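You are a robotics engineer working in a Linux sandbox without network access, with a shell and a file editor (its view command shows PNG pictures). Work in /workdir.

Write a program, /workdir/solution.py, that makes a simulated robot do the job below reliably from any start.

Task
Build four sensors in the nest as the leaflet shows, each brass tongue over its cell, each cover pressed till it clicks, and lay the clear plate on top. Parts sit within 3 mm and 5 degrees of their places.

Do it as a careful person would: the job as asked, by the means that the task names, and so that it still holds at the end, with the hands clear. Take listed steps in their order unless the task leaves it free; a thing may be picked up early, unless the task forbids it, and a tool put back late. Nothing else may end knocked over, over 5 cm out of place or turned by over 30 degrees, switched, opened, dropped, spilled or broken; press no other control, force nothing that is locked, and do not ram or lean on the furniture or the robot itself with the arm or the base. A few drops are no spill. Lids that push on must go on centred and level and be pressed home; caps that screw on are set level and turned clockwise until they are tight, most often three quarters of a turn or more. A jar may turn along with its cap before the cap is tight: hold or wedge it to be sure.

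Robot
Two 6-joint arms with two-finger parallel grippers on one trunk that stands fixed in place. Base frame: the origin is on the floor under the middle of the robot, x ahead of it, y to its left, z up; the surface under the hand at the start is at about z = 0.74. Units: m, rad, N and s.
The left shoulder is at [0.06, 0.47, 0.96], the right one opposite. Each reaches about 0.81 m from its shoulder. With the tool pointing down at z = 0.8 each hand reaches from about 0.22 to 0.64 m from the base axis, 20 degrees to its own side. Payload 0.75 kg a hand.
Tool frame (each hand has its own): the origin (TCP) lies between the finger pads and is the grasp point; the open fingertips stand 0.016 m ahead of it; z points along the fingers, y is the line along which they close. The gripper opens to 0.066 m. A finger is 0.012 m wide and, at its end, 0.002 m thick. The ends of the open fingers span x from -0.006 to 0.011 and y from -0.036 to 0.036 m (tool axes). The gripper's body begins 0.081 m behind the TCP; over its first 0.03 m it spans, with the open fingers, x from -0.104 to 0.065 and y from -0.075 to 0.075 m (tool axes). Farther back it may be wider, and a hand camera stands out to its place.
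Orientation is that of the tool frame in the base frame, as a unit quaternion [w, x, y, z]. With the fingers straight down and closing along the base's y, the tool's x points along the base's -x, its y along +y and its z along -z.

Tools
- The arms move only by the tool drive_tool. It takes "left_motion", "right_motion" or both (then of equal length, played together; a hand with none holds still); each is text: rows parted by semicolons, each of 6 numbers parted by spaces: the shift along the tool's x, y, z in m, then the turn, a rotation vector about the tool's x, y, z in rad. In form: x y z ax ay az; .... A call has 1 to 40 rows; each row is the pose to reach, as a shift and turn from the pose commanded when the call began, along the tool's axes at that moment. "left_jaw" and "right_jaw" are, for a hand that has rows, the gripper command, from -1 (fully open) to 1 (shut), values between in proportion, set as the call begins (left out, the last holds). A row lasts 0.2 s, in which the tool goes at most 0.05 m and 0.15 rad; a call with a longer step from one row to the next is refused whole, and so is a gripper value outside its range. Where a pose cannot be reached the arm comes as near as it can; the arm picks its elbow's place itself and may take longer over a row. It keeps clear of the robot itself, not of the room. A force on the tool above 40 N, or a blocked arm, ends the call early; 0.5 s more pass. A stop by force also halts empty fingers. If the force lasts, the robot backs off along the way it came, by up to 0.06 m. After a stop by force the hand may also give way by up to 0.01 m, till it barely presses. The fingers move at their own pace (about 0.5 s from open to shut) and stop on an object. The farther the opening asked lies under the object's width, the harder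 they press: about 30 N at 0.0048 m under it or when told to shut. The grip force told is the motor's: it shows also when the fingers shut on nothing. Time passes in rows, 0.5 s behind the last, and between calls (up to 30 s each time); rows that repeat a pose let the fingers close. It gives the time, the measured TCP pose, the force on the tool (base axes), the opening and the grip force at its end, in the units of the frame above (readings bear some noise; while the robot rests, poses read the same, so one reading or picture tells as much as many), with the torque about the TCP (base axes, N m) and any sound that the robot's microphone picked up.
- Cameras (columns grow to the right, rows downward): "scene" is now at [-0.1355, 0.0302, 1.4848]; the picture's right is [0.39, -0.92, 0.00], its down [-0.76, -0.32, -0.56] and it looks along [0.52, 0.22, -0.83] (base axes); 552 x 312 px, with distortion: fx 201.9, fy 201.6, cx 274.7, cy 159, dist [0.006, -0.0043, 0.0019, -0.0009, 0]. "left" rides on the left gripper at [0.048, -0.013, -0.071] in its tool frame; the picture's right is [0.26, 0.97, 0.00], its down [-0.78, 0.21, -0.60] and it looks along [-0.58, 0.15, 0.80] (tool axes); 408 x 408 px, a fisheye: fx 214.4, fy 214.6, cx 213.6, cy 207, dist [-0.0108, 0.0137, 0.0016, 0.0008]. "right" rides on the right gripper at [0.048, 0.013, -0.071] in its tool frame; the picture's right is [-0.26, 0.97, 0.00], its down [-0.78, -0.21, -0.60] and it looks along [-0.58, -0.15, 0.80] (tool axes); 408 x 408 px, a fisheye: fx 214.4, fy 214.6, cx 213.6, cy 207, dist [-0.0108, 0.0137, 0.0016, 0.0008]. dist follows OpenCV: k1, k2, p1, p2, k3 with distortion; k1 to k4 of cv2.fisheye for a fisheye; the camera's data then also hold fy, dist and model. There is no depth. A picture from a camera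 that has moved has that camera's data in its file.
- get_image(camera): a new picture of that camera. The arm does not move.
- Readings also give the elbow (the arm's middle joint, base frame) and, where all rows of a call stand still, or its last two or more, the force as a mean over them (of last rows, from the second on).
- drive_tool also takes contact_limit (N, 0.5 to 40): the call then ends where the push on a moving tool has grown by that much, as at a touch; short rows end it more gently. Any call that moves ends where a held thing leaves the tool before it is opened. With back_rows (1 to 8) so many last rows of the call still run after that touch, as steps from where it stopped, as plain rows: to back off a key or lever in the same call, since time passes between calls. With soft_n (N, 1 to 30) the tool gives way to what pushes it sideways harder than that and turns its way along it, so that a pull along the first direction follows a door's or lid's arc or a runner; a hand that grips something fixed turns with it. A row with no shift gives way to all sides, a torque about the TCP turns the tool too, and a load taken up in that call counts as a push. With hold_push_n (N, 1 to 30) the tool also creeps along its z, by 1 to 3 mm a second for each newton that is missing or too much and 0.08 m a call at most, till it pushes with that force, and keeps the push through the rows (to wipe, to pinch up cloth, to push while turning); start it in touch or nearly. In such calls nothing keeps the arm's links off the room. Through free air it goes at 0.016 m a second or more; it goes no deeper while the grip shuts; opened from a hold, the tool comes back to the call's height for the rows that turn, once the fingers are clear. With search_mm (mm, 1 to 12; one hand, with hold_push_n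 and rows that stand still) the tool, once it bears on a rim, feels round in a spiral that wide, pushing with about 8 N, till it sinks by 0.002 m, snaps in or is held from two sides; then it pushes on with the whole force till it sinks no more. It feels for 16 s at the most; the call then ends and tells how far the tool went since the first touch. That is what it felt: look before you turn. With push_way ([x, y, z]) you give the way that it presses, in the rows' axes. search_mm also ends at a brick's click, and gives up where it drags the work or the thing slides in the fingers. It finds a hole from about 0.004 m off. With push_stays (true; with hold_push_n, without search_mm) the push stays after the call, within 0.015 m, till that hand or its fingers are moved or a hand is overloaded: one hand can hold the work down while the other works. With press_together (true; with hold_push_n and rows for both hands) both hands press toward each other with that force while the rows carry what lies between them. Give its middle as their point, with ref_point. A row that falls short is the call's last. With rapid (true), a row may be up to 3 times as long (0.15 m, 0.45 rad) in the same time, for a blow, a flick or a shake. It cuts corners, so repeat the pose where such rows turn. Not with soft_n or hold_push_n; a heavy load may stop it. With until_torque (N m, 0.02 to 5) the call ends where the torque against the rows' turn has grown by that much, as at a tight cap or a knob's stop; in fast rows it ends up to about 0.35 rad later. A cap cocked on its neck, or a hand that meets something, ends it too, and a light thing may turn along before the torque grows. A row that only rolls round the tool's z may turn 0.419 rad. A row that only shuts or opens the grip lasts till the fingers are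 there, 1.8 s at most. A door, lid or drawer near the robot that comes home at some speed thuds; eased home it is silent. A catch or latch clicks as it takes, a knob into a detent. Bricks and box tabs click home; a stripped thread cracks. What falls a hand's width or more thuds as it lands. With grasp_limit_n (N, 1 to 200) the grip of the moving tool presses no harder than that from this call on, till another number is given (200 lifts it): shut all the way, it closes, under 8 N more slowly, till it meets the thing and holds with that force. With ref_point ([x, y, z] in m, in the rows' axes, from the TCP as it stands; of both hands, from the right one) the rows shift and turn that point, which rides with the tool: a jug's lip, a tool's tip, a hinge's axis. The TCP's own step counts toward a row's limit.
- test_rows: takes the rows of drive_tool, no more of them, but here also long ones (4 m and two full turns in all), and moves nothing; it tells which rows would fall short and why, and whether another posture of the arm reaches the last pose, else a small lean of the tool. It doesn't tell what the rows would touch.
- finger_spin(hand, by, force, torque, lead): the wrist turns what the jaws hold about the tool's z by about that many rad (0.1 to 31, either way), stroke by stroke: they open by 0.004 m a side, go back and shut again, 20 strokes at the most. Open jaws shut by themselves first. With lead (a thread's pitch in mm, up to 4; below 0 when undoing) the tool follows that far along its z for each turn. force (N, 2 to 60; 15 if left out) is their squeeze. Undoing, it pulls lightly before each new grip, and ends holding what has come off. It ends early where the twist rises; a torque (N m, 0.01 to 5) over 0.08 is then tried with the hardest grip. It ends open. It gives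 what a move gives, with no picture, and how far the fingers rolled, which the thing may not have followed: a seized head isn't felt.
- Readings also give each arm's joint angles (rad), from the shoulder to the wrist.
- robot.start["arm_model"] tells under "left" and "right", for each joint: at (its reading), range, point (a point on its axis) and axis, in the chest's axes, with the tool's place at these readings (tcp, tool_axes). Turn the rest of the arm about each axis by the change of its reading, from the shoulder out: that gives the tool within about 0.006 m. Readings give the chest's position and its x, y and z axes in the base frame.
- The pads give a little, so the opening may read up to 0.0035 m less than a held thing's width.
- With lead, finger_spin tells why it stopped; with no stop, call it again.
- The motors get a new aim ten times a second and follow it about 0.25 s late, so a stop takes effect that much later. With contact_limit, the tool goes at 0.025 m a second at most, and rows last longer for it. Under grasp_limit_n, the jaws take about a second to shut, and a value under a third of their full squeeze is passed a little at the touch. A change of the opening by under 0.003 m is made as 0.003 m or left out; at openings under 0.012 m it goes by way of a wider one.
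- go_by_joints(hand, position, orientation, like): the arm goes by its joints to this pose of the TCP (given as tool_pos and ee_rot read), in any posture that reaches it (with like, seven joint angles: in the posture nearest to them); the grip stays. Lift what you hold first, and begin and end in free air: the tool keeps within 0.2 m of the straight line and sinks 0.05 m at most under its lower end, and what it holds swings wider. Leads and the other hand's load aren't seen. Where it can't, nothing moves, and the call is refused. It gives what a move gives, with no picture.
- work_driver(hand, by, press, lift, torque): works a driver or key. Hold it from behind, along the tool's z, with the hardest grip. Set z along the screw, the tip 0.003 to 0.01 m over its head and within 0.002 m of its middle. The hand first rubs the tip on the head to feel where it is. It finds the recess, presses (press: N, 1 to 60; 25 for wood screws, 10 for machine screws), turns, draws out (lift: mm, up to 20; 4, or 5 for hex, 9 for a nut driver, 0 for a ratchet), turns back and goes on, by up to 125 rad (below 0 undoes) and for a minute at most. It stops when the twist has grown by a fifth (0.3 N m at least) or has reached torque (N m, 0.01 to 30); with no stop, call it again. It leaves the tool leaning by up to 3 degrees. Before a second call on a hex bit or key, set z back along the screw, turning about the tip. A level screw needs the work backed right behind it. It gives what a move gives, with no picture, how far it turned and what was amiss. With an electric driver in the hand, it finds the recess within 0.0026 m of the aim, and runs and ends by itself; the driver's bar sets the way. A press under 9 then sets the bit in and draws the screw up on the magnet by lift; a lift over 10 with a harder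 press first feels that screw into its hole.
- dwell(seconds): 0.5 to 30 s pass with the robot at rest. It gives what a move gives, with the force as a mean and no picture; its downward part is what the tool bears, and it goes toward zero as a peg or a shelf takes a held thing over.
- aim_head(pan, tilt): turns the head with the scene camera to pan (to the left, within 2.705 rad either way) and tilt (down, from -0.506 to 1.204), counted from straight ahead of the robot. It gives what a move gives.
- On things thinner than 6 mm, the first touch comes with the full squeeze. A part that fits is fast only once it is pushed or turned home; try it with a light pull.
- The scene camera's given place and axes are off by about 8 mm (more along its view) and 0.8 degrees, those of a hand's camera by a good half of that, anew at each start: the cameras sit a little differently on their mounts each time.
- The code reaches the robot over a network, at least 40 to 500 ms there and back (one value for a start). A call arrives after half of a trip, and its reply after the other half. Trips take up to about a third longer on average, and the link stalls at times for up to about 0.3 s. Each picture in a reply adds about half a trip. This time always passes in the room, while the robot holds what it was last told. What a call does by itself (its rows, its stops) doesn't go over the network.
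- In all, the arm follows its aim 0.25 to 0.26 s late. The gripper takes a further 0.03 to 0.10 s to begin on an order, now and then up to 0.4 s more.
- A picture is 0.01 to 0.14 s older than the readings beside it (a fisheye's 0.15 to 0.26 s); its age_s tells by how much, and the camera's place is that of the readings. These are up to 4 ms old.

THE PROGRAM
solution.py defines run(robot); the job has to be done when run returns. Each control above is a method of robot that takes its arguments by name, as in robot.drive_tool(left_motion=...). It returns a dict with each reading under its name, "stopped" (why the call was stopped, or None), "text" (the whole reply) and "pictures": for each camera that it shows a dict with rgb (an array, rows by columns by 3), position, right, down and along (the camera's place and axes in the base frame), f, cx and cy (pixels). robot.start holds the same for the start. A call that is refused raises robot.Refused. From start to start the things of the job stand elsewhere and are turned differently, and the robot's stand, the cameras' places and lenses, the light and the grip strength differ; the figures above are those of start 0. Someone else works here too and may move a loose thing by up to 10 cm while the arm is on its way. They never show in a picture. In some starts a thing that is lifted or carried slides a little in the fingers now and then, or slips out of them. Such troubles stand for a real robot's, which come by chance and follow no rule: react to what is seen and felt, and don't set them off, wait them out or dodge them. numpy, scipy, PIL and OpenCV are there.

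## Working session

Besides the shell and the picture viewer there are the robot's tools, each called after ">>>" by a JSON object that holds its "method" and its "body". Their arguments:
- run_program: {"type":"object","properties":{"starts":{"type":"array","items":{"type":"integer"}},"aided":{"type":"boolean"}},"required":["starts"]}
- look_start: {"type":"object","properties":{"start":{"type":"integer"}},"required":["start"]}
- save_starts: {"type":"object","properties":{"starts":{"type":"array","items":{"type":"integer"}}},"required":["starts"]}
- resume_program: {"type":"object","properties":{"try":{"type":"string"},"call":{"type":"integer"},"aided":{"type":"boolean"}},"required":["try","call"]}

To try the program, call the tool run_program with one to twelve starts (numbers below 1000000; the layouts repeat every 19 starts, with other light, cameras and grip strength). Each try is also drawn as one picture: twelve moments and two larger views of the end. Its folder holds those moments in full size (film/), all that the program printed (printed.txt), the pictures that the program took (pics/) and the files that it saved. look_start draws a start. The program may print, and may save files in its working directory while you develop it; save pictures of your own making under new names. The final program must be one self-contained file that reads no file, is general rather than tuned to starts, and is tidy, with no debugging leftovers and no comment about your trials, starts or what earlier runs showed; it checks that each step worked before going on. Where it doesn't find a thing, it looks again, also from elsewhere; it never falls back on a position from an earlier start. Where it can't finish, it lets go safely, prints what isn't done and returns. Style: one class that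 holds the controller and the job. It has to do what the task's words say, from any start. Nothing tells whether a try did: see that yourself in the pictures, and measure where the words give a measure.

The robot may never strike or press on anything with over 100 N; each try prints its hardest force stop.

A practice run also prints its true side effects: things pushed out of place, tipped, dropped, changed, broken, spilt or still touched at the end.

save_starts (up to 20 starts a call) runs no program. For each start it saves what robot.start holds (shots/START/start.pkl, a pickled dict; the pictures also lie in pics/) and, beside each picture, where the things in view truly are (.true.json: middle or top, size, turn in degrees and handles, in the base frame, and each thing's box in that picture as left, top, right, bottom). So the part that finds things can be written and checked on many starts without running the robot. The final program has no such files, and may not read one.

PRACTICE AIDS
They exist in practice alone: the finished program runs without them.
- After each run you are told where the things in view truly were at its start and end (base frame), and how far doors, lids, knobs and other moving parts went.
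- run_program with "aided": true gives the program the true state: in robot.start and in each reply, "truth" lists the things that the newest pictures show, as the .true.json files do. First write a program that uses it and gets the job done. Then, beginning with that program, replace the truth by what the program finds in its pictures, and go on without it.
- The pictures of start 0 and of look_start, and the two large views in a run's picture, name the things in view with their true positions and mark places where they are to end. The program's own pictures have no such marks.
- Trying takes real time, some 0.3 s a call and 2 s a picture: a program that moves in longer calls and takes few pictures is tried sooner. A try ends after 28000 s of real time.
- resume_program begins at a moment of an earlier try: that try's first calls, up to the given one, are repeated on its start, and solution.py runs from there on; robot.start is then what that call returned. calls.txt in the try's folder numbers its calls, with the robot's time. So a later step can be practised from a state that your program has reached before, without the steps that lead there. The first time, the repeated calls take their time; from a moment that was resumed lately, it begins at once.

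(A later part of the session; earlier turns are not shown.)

```bash
cd /workdir && cat src/e_plan.py
```

```text
# ---------------------------------------------------------------- grips, seats and clearances

WIDEST, OPEN_WIDE, OPEN_NARROW = 66 * MM, 10 * MM, 5 * MM
OPEN_GRIPPER = joined([GRIPPER_BODY, finger_shape(WIDEST)])
PARKED = dict(left=pose((0.33, 0.52, 0.95)) @ DOWN, right=pose((0.33, -0.52, 0.95)) @ DOWN)
MAT_THICKNESS = 11 * MM
TRUNK_FRONT, TRUNK_TOP = 0.162, 0.86
BODY_CORNERS = np.vstack([solid.corners - (0, 0, back) for solid in GRIPPER_BODY.solids for back in (0, 0.04)])

# Where each part sits (a shell in its pocket, the plate on the nest, the rest in the shell), how far
# over that place it meets its guides, how much play these leave, and its weight.
SEATS = dict(shell=Record(T=np.eye(4), entry=5 * MM, play=1.5 * MM, weight=0.3),
             cell=Record(T=pose((CELL_X * MM, 0, FLOOR * MM)), entry=3 * MM, play=1.0 * MM, weight=0.0),
             module=Record(T=pose((MODULE_X * MM, 0, FLOOR * MM)), entry=3 * MM, play=1.0 * MM, weight=0.0),
             cover=Record(T=pose((0, 0, 9.3 * MM)), entry=3 * MM, play=1.0 * MM, weight=0.1),
             plate=Record(T=pose((0, 0, 20.5 * MM)), entry=21.5 * MM, play=1.5 * MM, weight=2.5))
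COVER_HOME = pose((0, 0, 8 * MM))
ENDS = {kind: np.array([[-x, 0, 0], [x, 0, 0], [0, -y, 0], [0, y, 0]]) * MM
        for kind, (x, y) in dict(shell=(36, 17), cell=(12, 12), module=(11, 10), cover=(36, 17), plate=(103, 20)).items()}


def misplacement(kind, seat, T):
    """How far the ends and sides of a part lie from their places, along the axes of its guides."""
    miss = apply(inverse(seat) @ T, ENDS[kind]) - ENDS[kind]
    if kind == "cell":
        miss[:, :2] = apply(inverse(seat @ about(2, np.pi / 4)), T[:3, 3])[:2]
    return miss


def make_grips(width, turns, height, steepest=45, rough=False):
    """Tool poses in a part's axes: the pads' lowest point at this height, the tool leaning about the closing line."""
    grips = []
    for turn in turns:
        for lean in np.arange(-steepest, steepest + 1, 5) * DEG:
            corner = TIP + (4.8 * MM * np.clip(lean / 0.4, -1, 1), 0, 0)
            z = (height - min(2.5 * abs(lean), 1.3)) * MM + (4.8 * MM - abs(corner[0] - TIP[0])) * abs(np.sin(lean))
            T = flat(0, 0, z, turn * DEG) @ about(1, -lean) @ DOWN @ pose(-corner)
            cost = 3 * rough + ((lean + 0.15) / 0.5) ** 2 + (max(lean - 0.35, 0) / 0.15) ** 2
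            grips.append(Record(T=T, width=width * MM, rough=rough, cost=cost))
    return grips


def beside_stem(grips, level):
    """These grips, shifted to either side until the fingers clear the shell's stem, which lies lower by level."""
    edges = np.vstack([np.linspace((x0, 0, 15.75), (x1, 0, -44), 80) for x0, x1 in ((-1.7, -23.3), (7.9, 19.8))]) * MM
    shifted = []
    for grip in grips:
        x, _, z = (apply(grip.T, edges) / MM + level * UP).T
        for side in (-1, 1):
            shift = 3.5 + max((half - side * x[z < top]).max(initial=0) for half, top in ((8.9, 8), (6.75, 18.5)))
            if shift < 25:
                shifted.append(Record(T=pose((side * shift * MM, 0, 0)) @ grip.T, width=grip.width, rough=grip.rough,
                                      cost=grip.cost + (shift / 25) ** 4))
    return shifted


def beside_tongue(grips):
    return [Record(**{**vars(grip), "T": pose((0, side * 10.5 * MM, 0)) @ grip.T, "cost": grip.cost + 1})
            for grip in grips for side in (-1, 1)]


SKEW = (-22, 22, 158, 202)
GRIPS = dict(
    shell=beside_stem(make_grips(34, (0, 180), 3.4) + make_grips(42, SKEW, 3.0, rough=True), 0),
    cell=make_grips(24.5, (0, 90, 180, 270), 2.0),
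    module=(make_grips(23, (0, 180), 2.0) + make_grips(34.7, (48.5, 131.5, 228.5, 311.5), 2.0, rough=True)
            + beside_tongue(make_grips(26.5, (90, 270), 2.0, 10, rough=True))),
    cover=beside_stem(make_grips(34, (0, 180), 4.5), LEDGE) + make_grips(42, SKEW, 3.5, rough=True),
    plate=make_grips(30, range(0, 360, 15), 17, 55),
    pin=make_grips(8, range(0, 360, 15), 24))


def approach_axes(T):
    """Axes for coming down on a grip: the second is its closing line, the third as near upright as can be."""
    level = unit(np.cross(T[:3, 1], UP))
    return np.c_[level, T[:3, 1], np.cross(level, T[:3, 1])]


def backed_off(T, distance):
    return pose(approach_axes(T)[:, 2] * distance) @ T


def pressing_poses(arm, point):
    """Tool poses, with their costs, that put the shut fingers' end on a point and lean only in the arm's plane."""
    outward = np.arctan2(*(point - arm.shoulder)[1::-1])
    for lean in np.arange(0, 0.9, 0.05):
        for turn in (0, np.pi / 2, -np.pi / 2):
            corner = TIP + (4.8 * MM * min(lean / 0.1, 1) * np.cos(turn), 0, 0)
            yield flat(*point, outward) @ about(1, -lean) @ DOWN @ about(2, turn) @ pose(-corner), lean ** 2 + 0.2 * abs(turn)


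def look_alikes(kind, T):
    """The poses in which a part looks the same."""
    turns = dict(cell=range(0, 360, 15), cover=(0, 180), plate=(0, 180)).get(kind, (0,))
    return [T @ about(2, turn * DEG) for turn in turns]


def strain(arm, T):
    """The cost of working at these tool poses: high when rolled or near the arm's limits or the trunk."""
    within = reachable(arm, T, 2 * MM) & reachable(arm, pose(UP * 0.02) @ T, 1 * MM)
    q = joints_for(arm, T)
    cost = (np.maximum(stretch(arm, T) - 0.57, 0) / 0.022) ** 2 + (T[..., 2, 1] / 0.35) ** 2
    cost += (q[..., 3] / 1.3) ** 6 + (np.maximum(0.6 - q[..., 4], 0) / 0.15) ** 2 + (q[..., 5] / 3) ** 6
    corners = T[..., :3, :3] @ BODY_CORNERS.T + T[..., :3, 3:]
    off_trunk = (corners[..., 0, :] - TRUNK_FRONT + np.maximum(corners[..., 2, :] - TRUNK_TOP, 0)).min(-1)
    return np.where(within & (off_trunk > 0), cost + (np.maximum(0.035 - off_trunk, 0) / 0.008) ** 2, np.inf)


def assorted(ranked, count):
    """So many of a ranked list: the first ones, and ever fewer of the later ones."""
    ranks = np.geomspace(count / 2, max(len(ranked), count) + count / 2 - 1, count) - count / 2
    return [ranked[k] for k in np.unique(np.maximum(np.round(ranks).astype(int), np.arange(count))) if k < len(ranked)]


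def drawn_in(arm, T):
    """The pose, drawn toward the shoulder as far as the arm's reach demands."""
    inward = unit((arm.shoulder - T[:3, 3] + HAND * T[:3, 2]) * (1, 1, 0))
    for distance in np.arange(0, 0.2, 1 * MM):
        if reachable(arm, pose(inward * distance) @ T):
            return pose(inward * distance) @ T
    return T


def depth_gap(points, solids, most):
    """The least distance of the points from the solids, negative inside them, up to a bound."""
    for solid in solids:
        low, high = solid.corners.min(0) - most, solid.corners.max(0) + most
        near = points[((points > low) & (points < high)).all(1)]
        most = (near @ solid.planes[:, :3].T + solid.planes[:, 3]).max(1).min(initial=most)
    return most


def distance_between(mover, T, fixed, most=0.012):
    points, solids = apply(T, mover.at), moved_solids(mover.solids, T)
    low, high = points.min(0) - most, points.max(0) + most
    near = [s for s in fixed.solids if (s.corners.max(0) > low).all() and (s.corners.min(0) < high).all()]
    inside = fixed.at[((fixed.at > low) & (fixed.at < high)).all(1)]
    return min(depth_gap(points, near, most), depth_gap(inside, solids, most))


def keeps_clear(T, gap, obstacles):
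    """Whether the open gripper keeps clear of the obstacles at this pose and just above it."""
    return all(distance_between(finger_shape(round(gap, 3)), S, obstacles) > 0.5 * MM
               and distance_between(GRIPPER_BODY, S, obstacles) > 7 * MM for S in (T, backed_off(T, 5 * MM)))


@lru_cache
def shell_placings(pocket):
    """The tool poses, in the nest's axes, that can set a shell in a pocket beside the other three, and their costs."""
    full = joined([SHAPES["nest"]] + [moved(SHAPES["shell"], other) for other in POCKETS])
    placings = [(raised(POCKETS[pocket], 3 * MM) @ grip.T, grip) for grip in GRIPS["shell"] if not grip.rough]
    placings = [(T, grip.cost) for T, grip in placings if keeps_clear(T, grip.width + OPEN_NARROW, full)]
    return tuple(map(np.array, zip(*placings)))


def hardship(arms, nests, doubt):
    """For each pose of the nest, known to within a doubt, the cost of working in its least handy pocket."""
    nests = np.array([[pose((doubt, 0, 0)) @ T @ about(2, way * doubt * 10) for way in (-1, 1)] for T in nests])
    costs = [np.min([strain(arm, nests[:, :, None] @ tools) + extra for arm in arms], (0, 3))
             for tools, extra in map(shell_placings, range(len(POCKETS)))]
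    return np.minimum(np.max(costs, (0, 2)), 100)


def droop(arm, q):
    """How far each joint sags under its load, and by how much more it trails through friction."""
    lever = -jacobian(arm, q, (0, 0, -0.11))[2]
    sag = lever * (0, 0.043, 0.033, 0.2, 0.023, 0)
    if arm.held is not None:
        sag = sag - jacobian(arm, q, TIP)[2] * SEATS[arm.held.kind].weight / STIFFNESS
    return sag, np.array([0.0045, 0.0015, 0.006, 0.001, 0.0, 0.003]) + np.abs(lever) * (0, 0.022, 0, 0, 0, 0)


STIFFNESS = np.array([43, 265, 227, 15, 37, 15])


def within_reach(q):
    return np.clip(q, JOINT_LOW + (0, 0, 0.13, 0, 0, -0.05), JOINT_HIGH + 0.05)


def slide_spread(held, deviations):
    """The covariance of a held part's pose, from deviations along and about the tool's axes at the fingertips."""
    X = pose(-TIP) @ held
    A = np.kron(np.eye(2), X[:3, :3].T)
    A[:3, 3:] = X[:3, :3].T @ np.cross(np.eye(3), X[:3, 3]).T
    return A @ np.diag(np.square(deviations)) @ A.T
```

```bash
cd /workdir && cat src/f_ctl.py
```

```text
# ---------------------------------------------------------------- the controller and the job

STEPS = ([("shell", (0, 1, 2, 3))] + [(kind, pockets) for pockets in ((0,), (1, 2, 3)) for kind in ("cell", "module", "cover")]
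         + [("plate", (0,))])
RELAY_COST = 4.0
PADS = TIP + np.array([[0, -0.02, 0], [0, 0.02, 0]])
PRESSES = (8, 14, 18, 21, 24, 27, 30, 33, 36)
MOST_SETBACKS, MOST_SURVEYS, MOST_MOVES, MOST_LANDINGS, MOST_PULLS = 40, 6, 12, 12, 6
MOST_LAG, LEEWAY, HANDY = 6 * MM, 37 * MM, 2.0
NEST_SURE = 0.3
TURNABOUT = np.array([0.002, 0.001, 0.001, 0.004, 0.004, 0.004])


class Mishap(Exception):
    """A step went wrong in a way that can be made good."""


class CannotFinish(Exception):
    """The job can't be carried on."""


class SensorBuilder:
    """Drives both arms, keeps track of the things on the bench and does the job."""

    def __init__(self, robot):
        self.robot, self.reading = robot, robot.start
        self.arms = [self.new_arm("left", -1), self.new_arm("right", 1)]
        self.nest, self.mat_height, self.far_edge = None, MAT_HEIGHT, 0.68
        self.loose, self.sensors = [], [{} for _ in POCKETS]
        self.missing, self.attempts, self.surveys, self.pulls = [], [], 0, 0
        self.nest_lost = self.snapped = False
        self.mat = self.taken = self.nest_home = None

    def new_arm(self, name, side):
        arm = Record(name=name, side=side, shoulder=np.array([0.06, -0.47 * side, 0.96]), offset=np.zeros(6),
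                     command=None, goal=None, way=np.zeros(6), adrift=False, held=None, parked=True)
        picture = self.reading["pictures"][name]
        axes = Rotation.from_matrix(np.c_[picture["right"], picture["down"], picture["along"]]).as_matrix()
        arm.mount = inverse(self.read_pose(arm)) @ pose(picture["position"], axes)
        return arm

    # ------------------------------------------------------------ moving

    def read_pose(self, arm):
        w, x, y, z = self.reading[arm.name + "_ee_rot"]
        return pose(self.reading[arm.name + "_tool_pos"], Rotation.from_quat([x, y, z, w]).as_matrix())

    def gap(self, arm):
        return self.reading[arm.name + "_finger_gap"]

    def joints(self, arm):
        return joints_for(arm, self.read_pose(arm)) + arm.offset

    def tool(self, arm):
        return tool_pose(arm, self.joints(arm))

    def anchor(self, arm, T):
        """Goes to a pose given outright, so that the pose from which rows count is known."""
        x, y, z, w = Rotation.from_matrix(T[:3, :3]).as_quat()
        self.reading = self.robot.go_by_joints(
            hand=arm.name, position=T[:3, 3].tolist(), orientation=[float(w), float(x), float(y), float(z)],
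            like=np.insert(joints_for(arm, T), 2, 0).tolist())
        arm.command, arm.goal, arm.adrift = T, self.joints(arm), False

    def regain(self, arm):
        """Backs off upward after a stop and anchors the arm anew."""
        self.lift(arm, 0.06, 0.01)
        try:
            self.anchor(arm, arm.command)
        except self.robot.Refused:
            self.lift(arm, 0.06, 0.01)
            self.anchor(arm, PARKED[arm.name])

    def send(self, arm, aims, gap=None):
        """Plays joint aims as rows."""
        rows, last = [], arm.command
        for aim in aims:
            start = joints_for(arm, last)
            step = change(last, tool_pose(arm, aim))
            count = int(max(norm(step[:3]) / 0.04, np.abs(aim - start).sum() / 0.2, norm(step[3:]) / 0.125)) + 1
            rows += [tool_pose(arm, start + (aim - start) * (k + 1) / count) for k in range(count)]
            last = rows[-1]
        for first in range(0, len(rows), 40):
            batch = rows[first:first + 40]
            order = {arm.name + "_motion": "; ".join(" ".join(f"{v:.6f}" for v in change(arm.command, T)) for T in batch)}
            if gap is not None:
                order[arm.name + "_jaw"] = float(np.clip(1 - 2 * gap / WIDEST, -1, 1))
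            self.reading = self.robot.drive_tool(**order)
            arm.command = batch[-1]
            self.snapped |= "snap" in (self.reading.get("heard") or "")
            if trouble := self.reading["stopped"] or next((key for key in self.reading if "out of reach" in key), None):
                arm.command, arm.goal, arm.adrift = self.read_pose(arm), self.joints(arm), True
                raise Mishap(trouble.split(";")[0])

    def follow(self, arm, path, gap=None):
        """Follows joint angles, leading each joint by as much as its load and friction hold it back."""
        aims = []
        for q in path:
            arm.way, arm.goal = np.clip(arm.way + (q - arm.goal) / TURNABOUT, -1, 1), q
            sag, friction = droop(arm, q)
            aims.append(within_reach(q - arm.offset - sag + friction * arm.way))
        self.send(arm, aims + aims[-1:], gap)

    def glide(self, arm, T, step=8 * MM, gap=None):
        """Moves the tool in a straight line to a pose."""
        start = tool_pose(arm, arm.goal)
        way = change(start, T)
        count = int(max(norm(way[:3]) / step, norm(way[3:]) / 0.08)) + 1
        self.follow(arm, [joints_for(arm, changed(start, way * (k + 1) / count)) for k in range(count)], gap)

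    def lift(self, arm, height, step=4 * MM, gap=None):
        self.glide(arm, drawn_in(arm, raised(tool_pose(arm, arm.goal), height)), step, gap)

    def set_gap(self, arm, gap):
        self.send(arm, [joints_for(arm, arm.command)] * 4, gap)

    @staticmethod
    def way_down(arm, drop, points, shifts, axes, step):
        """Poses that lower the tool while the wrist alone, which sticks least, shifts these points of it sideways."""
        rows = np.vstack([axes.T[:2] @ jacobian(arm, arm.goal, point)[:3, 3:] for point in points])
        wrist = np.linalg.solve(rows.T @ rows + np.eye(3) * 1e-4, rows.T @ shifts[:, :2].ravel())
        start = tool_pose(arm, arm.goal + np.r_[0, 0, 0, wrist])
        drop += (apply(start, points) - apply(tool_pose(arm, arm.goal), points)).mean(0) @ axes[:, 2]
        return [pose(-axes[:, 2] * depth) @ start for depth in np.linspace(0, drop, int(abs(drop) / step) + 2)[1:]]

    def home_in(self, arm, T, points, gains=(1.0, 0.7, 0.5, 0.5, 0.5, 0.5)):
        """Comes down onto a pose in ever shorter steps, which average out the tremor; false if it is held up."""
        axes = approach_axes(T)
        for k, gain in enumerate(gains):
            miss = (apply(self.tool(arm), points) - apply(T, points)) @ axes
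            above = miss[:, 2].mean()
            if k >= 2 and abs(above) < 1.2 * MM and norm(miss[:, :2]).max() < 1.0 * MM:
                break
            if (apply(self.tool(arm), points) - apply(tool_pose(arm, arm.goal), points)).mean(0) @ axes[:, 2] > MOST_LAG:
                return False
            drop = min(0.55 * above + 1 * MM, above) * (abs(above) > 1.2 * MM)
            self.follow(arm, [joints_for(arm, S) for S in self.way_down(arm, drop, points, -gain * miss, axes, 1.5 * MM)])
        return True

    def land(self, arm, T, points):
        """Comes down the last bit, slanting inward, since an arm that bears on something slides outward."""
        miss = apply(self.tool(arm), points) - apply(T, points)
        path = self.way_down(arm, min(miss[:, 2].mean() + 1 * MM, 10 * MM), points, -0.3 * miss, np.eye(3), 0.7 * MM)
        inward = unit((arm.shoulder - T[:3, 3]) * (1, 1, 0))
        slants = [0.28 * max(4 * MM - S[2, 3] + path[-1][2, 3], 0) for S in path]
        self.follow(arm, [joints_for(arm, pose(inward * slant) @ S) for slant, S in zip(slants, path)])

    def aloft(self, arm, T):
        """The pose, raised over all that stands on the bench and kept off the leaflet behind it."""
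        points = OPEN_GRIPPER.at if arm.held is None else np.vstack(
            [OPEN_GRIPPER.at, apply(arm.held.grip, SHAPES[arm.held.kind].at)])
        points = apply(T, points)
        rise = max(self.mat_height + NEST_HEIGHT + PIN_HEIGHT + 0.018 - points[:, 2].min(), 0)
        back = max((points[:, 0] - 0.4 * (points[:, 2] + rise - self.mat_height)).max() - self.far_edge, 0)
        return drawn_in(arm, pose((-back, 0, rise)) @ T)

    def travel(self, arm, T, gap=None):
        """Goes up, across and down to a pose, with the other arm out of the way."""
        for other in self.arms:
            if other is not arm and not other.parked:
                self.park(other)
        arm.parked = False
        here, there = tool_pose(arm, arm.goal), self.aloft(arm, T)
        start, end = joints_for(arm, self.aloft(arm, here)), joints_for(arm, there)
        if norm(tool_pose(arm, start)[:3, 3] - here[:3, 3]) > 4 * MM:
            self.glide(arm, tool_pose(arm, start), step=0.02)
        count = int(np.abs(end - start).max() / 0.1) + 1
        across = [tool_pose(arm, start + (end - start) * (k + 1) / count) for k in range(count)]
        self.follow(arm, [joints_for(arm, self.aloft(arm, S)) for S in across], gap)
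        if norm(self.tool(arm)[:3, 3] - there[:3, 3]) > 9 * MM:
            self.anchor(arm, arm.command)
        if norm(there[:3, 3] - T[:3, 3]) > 1 * MM:
            self.glide(arm, T, step=0.015)

    def park(self, arm):
        arm.parked = True
        self.travel(arm, PARKED[arm.name])
        arm.parked = True

    # ------------------------------------------------------------ looking

    def look(self, arm):
        view = make_view(self.robot.get_image(camera=arm.name)["pictures"][arm.name])
        view.arm, view.q, view.gap = arm, self.joints(arm) - arm.offset, self.gap(arm)
        return self.placed(view)

    @staticmethod
    def placed(view):
        """Gives a view its camera's pose and its gripper's mask, by the arm's present calibration."""
        arm = view.arm
        view.T = arm.mount
        view.between = view.lit & ~silhouette(view, BODY_IN_VIEW.solids, 3)
        view.free = view.between & ~silhouette(view, finger_shape(view.gap).solids, 3)
        view.T, view.blurred = tool_pose(arm, view.q + arm.offset) @ arm.mount, {}
        return view

    def viewpoint(self, arm, point, distance, twist, lean=0.0):
        """A tool pose well above the bench from which the camera sees the point clear of the fingers."""
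        outward = np.arctan2(*(point - arm.shoulder)[1::-1])
        for tilt in np.arange(lean, 1.0, 0.05):
            aimed = flat(*point, outward) @ about(1, -tilt) @ about(2, twist) @ about(1, 0.15) @ DOWN
            for away in np.arange(distance, 0.4, 0.01):
                T = aimed @ pose(-arm.mount[:3, 3] - away * CLEAR_SIGHT)
                if apply(T, OPEN_GRIPPER.at)[:, 2].min() > self.mat_height + 0.1:
                    break
            if reachable(arm, T, 0.012):
                return T
        return None

    def look_at(self, arm, point, stations):
        """Pictures of a point from those stations (distance, twist, lean) that the arm can reach."""
        for station in stations:
            if (T := self.viewpoint(arm, point, *station)) is not None:
                self.travel(arm, self.aloft(arm, T), WIDEST if arm.held is None else None)
                yield self.look(arm)

    def nearest_arm(self, point):
        return min(self.arms, key=lambda arm: norm(point - arm.shoulder) + 0.03 * arm.parked)

    def survey(self, arm):
        """Pictures of this arm's half of the bench; each new survey is taken from other places."""
        views, aside = [], (0, 1, -1)[self.surveys % 3]
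        for x, y, twist, lean in SURVEY:
            point = np.array([x - 0.02 * aside, -arm.side * (y + 0.05 * aside), self.mat_height])
            outward = np.arctan2(*(point - arm.shoulder)[1::-1])
            views += self.look_at(arm, point, [(0.225, arm.side * (twist + 0.4 * aside) - outward, lean)])
        return views

    # ------------------------------------------------------------ calibrating

    def calibrate_mount(self, arm, views):
        """Finds where the camera sits on the gripper from the fingers' outlines."""
        plain = [Record(**{**vars(view), "T": arm.mount, "free": view.lit, "blurred": {}}) for view in views]
        fingers, cov = finger_shape(views[0].gap), spread(6 * MM, 6 * MM, 0.006, 0.006)
        shifts = grid((12 * MM, 1.5 * MM), (12 * MM, 1.5 * MM), (9 * MM, 3 * MM))
        found = best_of(fit(plain, fingers, T, cov, (5, 4, 3, 2, 2), np.eye(4))
                        for view in plain[:3] for T in search(view, fingers, [np.eye(4)], shifts, keep=2))
        arm.mount = arm.seen_mount = inverse(found.T) @ arm.mount
        arm.mount_cov = found.cov * len(views) + spread(0.1 * MM, 0.1 * MM, 0.001, 0.001)
        return found.score

    def spot_nest(self, view, cov):
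        """Finds the nest anywhere in a view, starting from pairs of its red arrows."""
        height = self.mat_height + NEST_HEIGHT
        arrows, guesses = red_marks(view, height), []
        known = [apply(pocket, ARROW_MIDDLE) for pocket in POCKETS]
        for k, a in enumerate(arrows):
            for b in arrows[:k]:
                for c, d in ((0, 1), (1, 0), (0, 2), (2, 0), (0, 3), (1, 2)):
                    if abs(norm(b - a) / norm(known[d] - known[c]) - 1) < 0.16:
                        yaw = np.arctan2(*(b - a)[1::-1]) - np.arctan2(*(known[d] - known[c])[1::-1])
                        guesses.append(flat(*(a + b) / 2, yaw) @ pose(-(known[c] + known[d]) / 2))
        guesses.sort(key=lambda T: -sum(min(norm(apply(T, known) - a)) < 0.02 for a in arrows))
        return best_of(fit([view], SHAPES["nest"], T, cov, (14, 10, 8, 6, 4, 3, 2, 2)) for T in guesses[:6])

    def calibrate_joints(self, sightings):
        """Finds the joints' offsets, the cameras' mounts and the nest's pose that best explain the sightings."""
        first = levelled(self.nest.T)

        def unpack(x):
            for k, arm in enumerate(self.arms):
                arm.offset = x[12 * k:12 * k + 6]
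                arm.mount = inverse(changed(np.eye(4), x[12 * k + 6:12 * k + 12])) @ arm.seen_mount
            self.nest.T = first @ flat(*x[24:])

        def misfit(x):
            unpack(x)
            terms = [[(self.nest.T[2, 3] - NEST_HEIGHT - MAT_HEIGHT) / 0.01]]
            for k, arm in enumerate(self.arms):
                terms += [arm.offset / 0.04, whiten(arm.mount_cov) @ x[12 * k + 6:12 * k + 12]]
            for view, seen, weight in sightings:
                camera = tool_pose(view.arm, view.q + view.arm.offset) @ view.arm.mount
                terms.append(weight @ change(camera @ seen, self.nest.T))
            return np.concatenate(terms)

        result = least_squares(misfit, np.zeros(28), loss="soft_l1", f_scale=2.0, x_scale=0.01)
        unpack(result.x)
        self.mat_height = self.nest.T[2, 3] - NEST_HEIGHT
        return np.sqrt(np.mean(result.fun[25:] ** 2))

    def sight_nest(self, views):
        """The views that show the nest well, each with the nest's pose in its camera's axes and a weight."""
        sightings = []
        for view in views:
            found = self.spot_nest(self.placed(view), spread(0.03, 0.02, 0.08, 0.15))
            if found.score > 0.33 and found.amount > 150:
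                weight = whiten(4 * found.cov + spread(0.6 * MM, 0.6 * MM, 0.003, 0.003))
                self.nest = self.nest or Record(T=found.T)
                sightings.append((view, inverse(view.T) @ nearest_half_turn(found.T, self.nest.T), weight))
        return sightings

    def get_bearings(self):
        """Surveys the bench, finds the nest and calibrates both arms on it; gives the pictures taken."""
        for arm in self.arms:
            self.anchor(arm, PARKED[arm.name])
        while self.surveys < 3:
            views, self.nest, fingers_seen = [], None, True
            for arm in self.arms:
                own = self.survey(arm)
                fingers_seen &= self.calibrate_mount(arm, own) > 0.35
                views += own
            self.surveys += 1
            sightings = self.sight_nest(views)
            if sightings and fingers_seen:
                near = [view for arm in self.arms[::-1] for view in self.look_at(arm, self.nest.T[:3, 3], CALIBRATION_VIEWS)]
                sightings += self.sight_nest(near)
                fewest = min(sum(view.arm is arm for view, _, _ in sightings) for arm in self.arms)
                if fewest >= 3 and self.calibrate_joints(sightings) < 1.8:
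                    return [self.placed(view) for view in views + near]
        raise CannotFinish("the nest was not found")
```

```bash
cd /workdir && sed -n 1,300p src/g_job.py
```

```text
    # ------------------------------------------------------------ knowing where things are

    def assembly(self):
        """The nest with all that sits in it, in its own axes."""
        pieces = [SHAPES["nest"]]
        for sensor in self.sensors:
            for kind in sensor:
                if kind in ("shell", "cover") or kind != "plate" and "cover" not in sensor:
                    pieces.append(moved(SHAPES[kind], sensor[kind] if kind == "shell" else sensor["shell"] @ sensor[kind]))
        return joined(pieces)

    def seat(self, kind, pocket):
        """The pose that a part has when it is home."""
        if kind == "plate":
            return self.nest.T @ SEATS[kind].T
        return self.nest.T @ (POCKETS[pocket] if kind == "shell" else self.sensors[pocket]["shell"] @ SEATS[kind].T)

    def obstacles(self, but=None):
        return joined([moved(self.assembly(), self.nest.T)]
                      + [moved(SHAPES[part.kind], part.T) for part in self.loose if part is not but])

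    def open_ground(self):
        """The map's cells on and round the mat that no known thing covers."""
        near = (map_distance(self.mat) < 0.1) & (np.abs(MAP[..., 0] - self.far_edge + 0.19) < 0.195)
        return near & (map_distance(map_outline(self.obstacles().solids)) > 4 * MM)

    def count(self, kind):
        """How many parts of a kind have no known place."""
        known = sum(kind in sensor for sensor in self.sensors) + sum(part.kind == kind for part in self.loose)
        return KINDS[kind].count - known

    def note_loose(self, kind, T):
        self.loose.append(Record(kind=kind, T=T, moves=0, misfit=False))

    def forget(self, part):
        self.loose = [other for other in self.loose if other is not part]

    def discover(self, views, kind):
        """Looks for the missing parts of a kind on the open ground that these views show."""
        if not self.count(kind):
            return
        traits, fits = KINDS[kind], []
        from_edge = map_distance(self.mat) + map_distance(~self.mat)
        for place in blobs(views, kind, self.mat_height, self.open_ground()):
            fits.append(identify(views, kind, place, self.mat_height, LEVEL))
            if len(fits) < 20 and (fits[-1].score < traits.sure or from_edge[map_cell(place)] < traits.blob[2] * MM):
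                fits.append(identify(views, kind, place, self.mat_height, TILTS))
                fits[-1].score -= 0.03
        for found in sorted(fits, key=lambda result: -result.score):
            if self.count(kind) and found.score > 0.8 * traits.sure and self.open_ground()[map_cell(found.T[:3, 3])]:
                self.note_loose(kind, found.T)

    def discover_on_nest(self, views, kind, point, radius):
        """Looks for a missing part that has fallen on or against the nest near a point."""
        if not self.count(kind):
            return
        traits, ground = KINDS[kind], self.nest.T[2, 3] + 8 * MM - KINDS[kind].rest
        near = map_distance(map_outline(moved(self.assembly(), self.nest.T).solids)) < 0.02
        places = ring(point[:2] + grid(*[(radius, 1.8 * traits.reach)] * 2), ground + traits.blob[0] * MM)
        places = sorted(places[near[map_cell(places)]], key=lambda place: norm(place - point))
        known = [self.seat(kind, pocket) for pocket, sensor in enumerate(self.sensors) if kind in sensor]
        known += [part.T for part in self.loose if part.kind == kind]
        if kind == "cover":
            known += [self.seat("shell", pocket) for pocket in range(len(POCKETS))]
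        for tilts in (LEVEL, TILTS):
            fits = [identify(views, kind, place, ground, tilts) for place in places[:None if tilts is LEVEL else 12]]
            found = best_of(found for found in fits if found.score and all(norm(found.T[:3, 3] - T[:3, 3]) > 5 * MM for T in known))
            if found.score > traits.sure * 0.8:
                self.note_loose(kind, found.T)
                return

    def take_stock(self, views):
        """Maps the mat and finds the parts on it."""
        shares = colour_map(views, self.mat_height)
        if self.mat is None:
            self.mat = mat_outline(shares)
            self.far_edge = MAP[self.mat][:, 0].max() + 0.015
        self.taken = cv2.morphologyEx((shares[..., MAT] < 0.5).astype(np.uint8), cv2.MORPH_OPEN, np.ones((2, 2), np.uint8)) > 0
        for kind in KINDS:
            self.discover(views, kind)

    def tries_at(self, point):
        return [attempt for attempt in self.attempts if norm((attempt.place - point)[:2]) < 0.012]

    def seek(self, kind, point):
        """Looks from all round for a part that went missing near a point."""
        if len(self.tries_at(point)) % 4 == 3:
            return self.seek_everywhere()
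        point = np.r_[point[:2], self.mat_height]
        views = list(self.look_at(self.nearest_arm(point), point, ALL_ROUND))
        if not self.open_ground()[map_cell(point)]:
            self.discover_on_nest(views, kind, point, 0.05)
        self.discover(views, kind)
        return self.discover_on_nest(views, kind, point, 0.05)

    def seek_everywhere(self):
        """Surveys the whole bench anew, and then the nest."""
        if self.surveys >= MOST_SURVEYS:
            raise CannotFinish("a part can't be found or can't be brought to its place")
        views = [view for arm in self.arms for view in self.survey(arm)]
        self.surveys += 1
        self.loose = [part for part in self.loose if part.T[2, 3] > self.nest.T[2, 3] - 2 * MM]
        self.take_stock(views)
        if any(self.count(kind) for kind in KINDS):
            middle = self.nest.T[:3, 3]
            views += self.look_at(self.nearest_arm(middle), middle, ALL_ROUND)
            for kind in KINDS:
                self.discover_on_nest(views, kind, middle, 0.14)

    def seek_nest(self):
        """Finds the nest again after it was moved."""
        shape, point = self.assembly(), self.nest.T[:3, 3]
        turns = [levelled(self.nest.T) @ about(2, yaw * DEG) for yaw in range(-40, 41, 4)]
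        shifts, cov = grid((0.12, 6 * MM), (0.12, 6 * MM), (0, 1)), spread(0.01, 3 * MM, 0.01, 0.05)
        for view in self.look_at(self.nearest_arm(point), point, ALL_ROUND):
            others = self.held_solids(view)
            found = best_of(fit([view], shape, T, cov, (10, 8, 6, 4, 3, 2, 2), others=others)
                            for T in search(view, shape, turns, shifts, 3.0, 8, others))
            if found.score > NEST_SURE:
                self.nest.T, self.nest_lost = found.T, False
                return
        raise CannotFinish("the nest was not found again")

    def relocate(self, views, part, radius):
        """Fits a loose part near where it was last seen."""
        shape, others, fits = SHAPES[part.kind], self.obstacles(but=part).solids, []
        shifts = grid((radius, 2 * MM), (radius, 2 * MM), (2 * MM, 2 * MM))
        level = [(levelled(part.T), 0.008, 0.12 if part.kind == "cell" else 0.04)] if slope_of(part.T) < 0.09 else []
        for expected, tilt, bonus in level + [(part.T, 0.12, 0)]:
            turns = [expected @ about(2, turn) for turn in ((0,) if part.kind == "cell" else (-0.06, 0, 0.06))]
            for T in search(views[-1], shape, turns, shifts, others=others):
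                found = fit(views, shape, T, spread(radius, 3 * MM, tilt, 0.1), (5, 4, 3, 2, 2), expected, others, 0.5 * MM)
                fits.append((judged(found, views, part.kind).score + bonus, found))
        _, found = max(fits, key=lambda pair: pair[0])
        if found.score < KINDS[part.kind].sure * max(0.85 - 0.1 * len(self.tries_at(part.T[:3, 3])), 0.5):
            self.lose(part, part.T[:3, 3], f"a {part.kind} is not where it was")
        part.T = found.T
        return found

    def lose(self, part, point, why):
        self.forget(part)
        self.missing.append((part.kind, point))
        raise Mishap(why)

    def track_nest(self, view, radius):
        """Measures the nest's pose anew, as this arm in this posture finds it."""
        shape, others = self.assembly(), self.held_solids(view)
        cov = spread(radius, radius / 2, radius * 2, radius * 3)
        starts = search(view, shape, [self.nest.T], grid((radius, radius / 4), (radius, radius / 4), (0, 1)), 2.0, 2, others)
        found = best_of(fit([view], shape, T, cov, (7, 5, 3, 2, 2), self.nest.T, others) for T in starts)
        if found.score < NEST_SURE * 0.8:
            self.nest_lost = True
            raise Mishap("the nest is not where it was")
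        self.nest.T = found.T
        return found

    def track_shell(self, view, pocket, doubt):
        """Measures how a shell sits within the play of its pocket."""
        sensor, around = self.sensors[pocket], self.obstacles().solids
        T = self.nest.T @ sensor["shell"]
        others = around + self.held_solids(view)
        found = fit([view], SHAPES["shell"], T, spread(doubt, 0.2 * MM, 0.002, doubt * 20), (3, 2, 2), others=others)
        if found.score > 0.25:
            within = inverse(self.nest.T) @ found.T
            sensor["shell"] = flat(*within[:2, 3], 0, yaw_of(within))
        return found

    @staticmethod
    def held_solids(view):
        held = view.arm.held
        if held is None or held.kind == "plate":
            return []
        return moved_solids(SHAPES[held.kind].solids, view.T @ inverse(view.arm.mount) @ held.grip)

    def holds(self, arm):
        """Whether the fingers stand as far apart as the held part should keep them."""
        return abs(self.gap(arm) - arm.held.width + 1.5 * MM) < (12 * MM if arm.held.rough else 3.5 * MM)

    def track_held(self, view):
        """Measures how the part sits in the fingers; it may have slid since the last look."""
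        arm, part = view.arm, view.arm.held
        tool, shape = view.T @ inverse(arm.mount), SHAPES[part.kind]
        swivel = 0.1 if part.rough else 0.02 if part.kind == "plate" else 0.008
        roll, pitch, swing = dict(module=(0.08, 0.05, 0.3), cell=(0.03, 0.015, 0)).get(part.kind, (0.02, 0.05, 0.3))
        cov = slide_spread(part.grip, (1.5 * MM, 0.3 * MM, 1.5 * MM, max(roll, swivel), pitch, swivel))
        between = Record(**{**vars(view), "free": view.between, "blurred": {}})
        fingers = moved_solids(finger_shape(round(view.gap + 1.3 * MM, 3)).solids, tool)
        found = fit([between], shape, tool @ part.grip, cov, (5, 4, 3, 2, 2), others=fingers)
        pitched = [tool @ pose(TIP) @ about(1, angle) @ pose(-TIP) @ part.grip for angle in grid((swing, 0.06))[:, 0]]
        slides = grid((9 * MM, 1.5 * MM), (0, 1), (6 * MM, 2 * MM)) @ tool[:3, :3].T
        slid = best_of(fit([between], shape, T, cov, (4, 3, 2, 2), others=fingers)
                       for T in search(between, shape, pitched, slides, 1.0, others=fingers))
        found = slid if slid.score > found.score + 0.05 else found
        if found.score < 0.18 or not self.holds(arm):
            raise Mishap(f"the {part.kind} does not sit well in the fingers")
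        part.grip = inverse(tool) @ found.T
        return found

    # ------------------------------------------------------------ planning

    def has_room(self, T, gap, obstacles):
        """Whether the open gripper keeps clear of the bench, the leaflet and the obstacles."""
        points, body = apply(T, finger_shape(round(gap, 3)).at), apply(T, GRIPPER_BODY.at)
        floor = [self.mat_height - MAT_THICKNESS * ~self.mat[map_cell(p)] for p in (points, body)]
        if (points[:, 2] - floor[0]).min() < -3 * MM or (body[:, 2] - floor[1]).min() < 10 * MM:
            return False
        return (body[:, 0] - 0.4 * (body[:, 2] - self.mat_height)).max() < self.far_edge and keeps_clear(T, gap, obstacles)

    def options(self, kind, T, rough):
        """All grips of a part at this pose that an arm can reach, the easiest first."""
        grips = [grip for grip in GRIPS[kind] if rough or not grip.rough]
        tools = T @ np.array([grip.T for grip in grips])
        found = [Record(arm=arm, grip=grip, T=tool, cost=cost) for arm in self.arms
                 for grip, tool, cost in zip(grips, tools, strain(arm, tools)) if cost < np.inf]
        return sorted(found, key=lambda option: option.cost + option.grip.cost)

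    def roomy(self, options, kind, T, but, opening):
        """Those of these grips on a part that leave the gripper room."""
        obstacles = joined([self.obstacles(but), moved(SHAPES[kind], T)])
        return (option for option in options if self.has_room(option.T, option.grip.width + opening, obstacles))

    def wariness(self, part, arm, T):
        """The cost of taking a part in a way that has been tried on it at this place before."""
        return sum(0.3 + 0.9 * (attempt.arm is arm and norm(change(attempt.T, T)[3:]) < 0.15)
                   for attempt in self.tries_at(part.T[:3, 3]))

    def plan_direct(self, part, pocket, endings, opening):
        """The easiest way to take a part with a grip that also serves at its seat."""
        plans = []
        for end in endings:
            sources = np.array(look_alikes(part.kind, part.T))
            for source, cost in zip(sources, strain(end.arm, sources @ end.grip.T) + end.cost + end.grip.cost):
                if cost < np.inf:
                    T = source @ end.grip.T
                    plans.append(Record(part=part, pocket=pocket, arm=end.arm, grip=end.grip, source=source, T=T, relay=None,
                                        opening=opening, cost=cost + self.wariness(part, end.arm, T)))
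        return list(islice(self.roomy(sorted(plans, key=lambda plan: plan.cost), part.kind, part.T, part, opening), 1))

    def free_places(self, kind):
        """The poses in which a part could be laid on the mat, and how far each keeps from other things."""
        shape = SHAPES[kind]
        room = map_distance(self.taken | ~self.mat | map_outline(self.obstacles().solids))
        spots = MAP[::5, ::5][room[::5, ::5] > 0.016]
        poses = np.array([flat(x, y, self.mat_height, yaw * DEG) for x, y in spots for yaw in range(0, 360, 20)]).reshape(-1, 4, 4)
        outline = np.c_[shape.at, np.ones(len(shape.at))][::max(1, len(shape.at) // 80)]
        margin = room[map_cell((poses @ outline.T).transpose(0, 2, 1))].min(1)
        return poses[margin > 7 * MM], margin[margin > 7 * MM]

    def plan_relay(self, part, pocket, endings, opening):
        """A way to lay a part down on the mat where a grip that serves at its seat can take it."""
        starts = assorted(list(self.roomy(self.options(part.kind, part.T, True), part.kind, part.T, part, opening)), 24)
        poses, margin = self.free_places(part.kind)
        if not (starts and len(poses)):
            return []
        lay = np.array([strain(s.arm, poses @ s.grip.T) + s.cost + s.grip.cost + self.wariness(part, s.arm, s.T) for s in starts])
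        turns = look_alikes(part.kind, np.eye(4))[::3 if part.kind == "cell" else 1]
        takes = [(end, turn) for end in assorted(endings, 48 // len(turns)) for turn in turns]
        take = np.array([strain(end.arm, poses @ turn @ end.grip.T) + end.cost + end.grip.cost for end, turn in takes])
        total = lay.min(0) + take.min(0) + 0.02 / margin
        for k in np.argsort(total)[:60]:
            start, (end, turn), T = starts[lay[:, k].argmin()], takes[take[:, k].argmin()], poses[k]
            both = [Record(T=T @ start.grip.T, grip=start.grip), Record(T=T @ turn @ end.grip.T, grip=end.grip)]
            if total[k] < np.inf and len(list(self.roomy(both, part.kind, T, part, OPEN_WIDE + 6 * MM))) == 2:
                return [Record(part=part, pocket=pocket, arm=start.arm, grip=start.grip, source=part.T, T=start.T,
                               relay=T, opening=opening, cost=total[k] + RELAY_COST + 2 * part.moves)]
        return []

    def plan(self, kind, pockets):
        """The easiest move that brings a loose part of this kind to one of these pockets, or toward it."""
        parts, endings = [part for part in self.loose if part.kind == kind], {}
        parts = [part for part in parts if part.T[2, 3] > self.nest.T[2, 3] - 2 * MM] or parts
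        for pocket in pockets:
            T = raised(self.seat(kind, pocket), min(SEATS[kind].entry * 0.6, 3 * MM))
            on_seat = next((part for part in parts if norm(part.T[:3, 3] - T[:3, 3]) < 0.04), None)
            endings[pocket] = list(self.roomy(self.options(kind, T, False), kind, T, on_seat, OPEN_NARROW))
        tasks = [(part, pocket, endings[pocket]) for pocket in pockets for part in parts if endings[pocket]]
        for opening in (OPEN_WIDE, OPEN_NARROW):
            plans = [plan for task in tasks for plan in self.plan_direct(*task, opening)]
            for task in tasks:
                if all(plan.cost > RELAY_COST + 3 and plan.relay is None for plan in plans):
                    plans += self.plan_relay(*task, opening)
            if plans:
                return min(plans, key=lambda plan: plan.cost)
        return None

    # ------------------------------------------------------------ handling parts

    def close_on(self, arm, T, width):
        """Comes down on a grip and shuts the fingers; where a finger meets the ground, they close in first."""
        self.home_in(arm, backed_off(T, 8 * MM), PADS, (1.0,))
        if not self.home_in(arm, T, PADS, (0.7, 0.5, 0.5, 0.5)):
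            self.set_gap(arm, width + 2 * MM)
            if norm(self.tool(arm)[:3, 3] - T[:3, 3]) > 4 * MM:
                self.glide(arm, backed_off(T, 0.02), gap=width + OPEN_WIDE)
                raise Mishap("the fingers were held up")
        self.set_gap(arm, 0.0)

    def pull_nest(self):
        """Draws the nest a little nearer, by one pin, if a pocket is hard to reach; tells whether it did."""
        now = hardship(self.arms, [self.nest.T], 2 * MM)[0]
```

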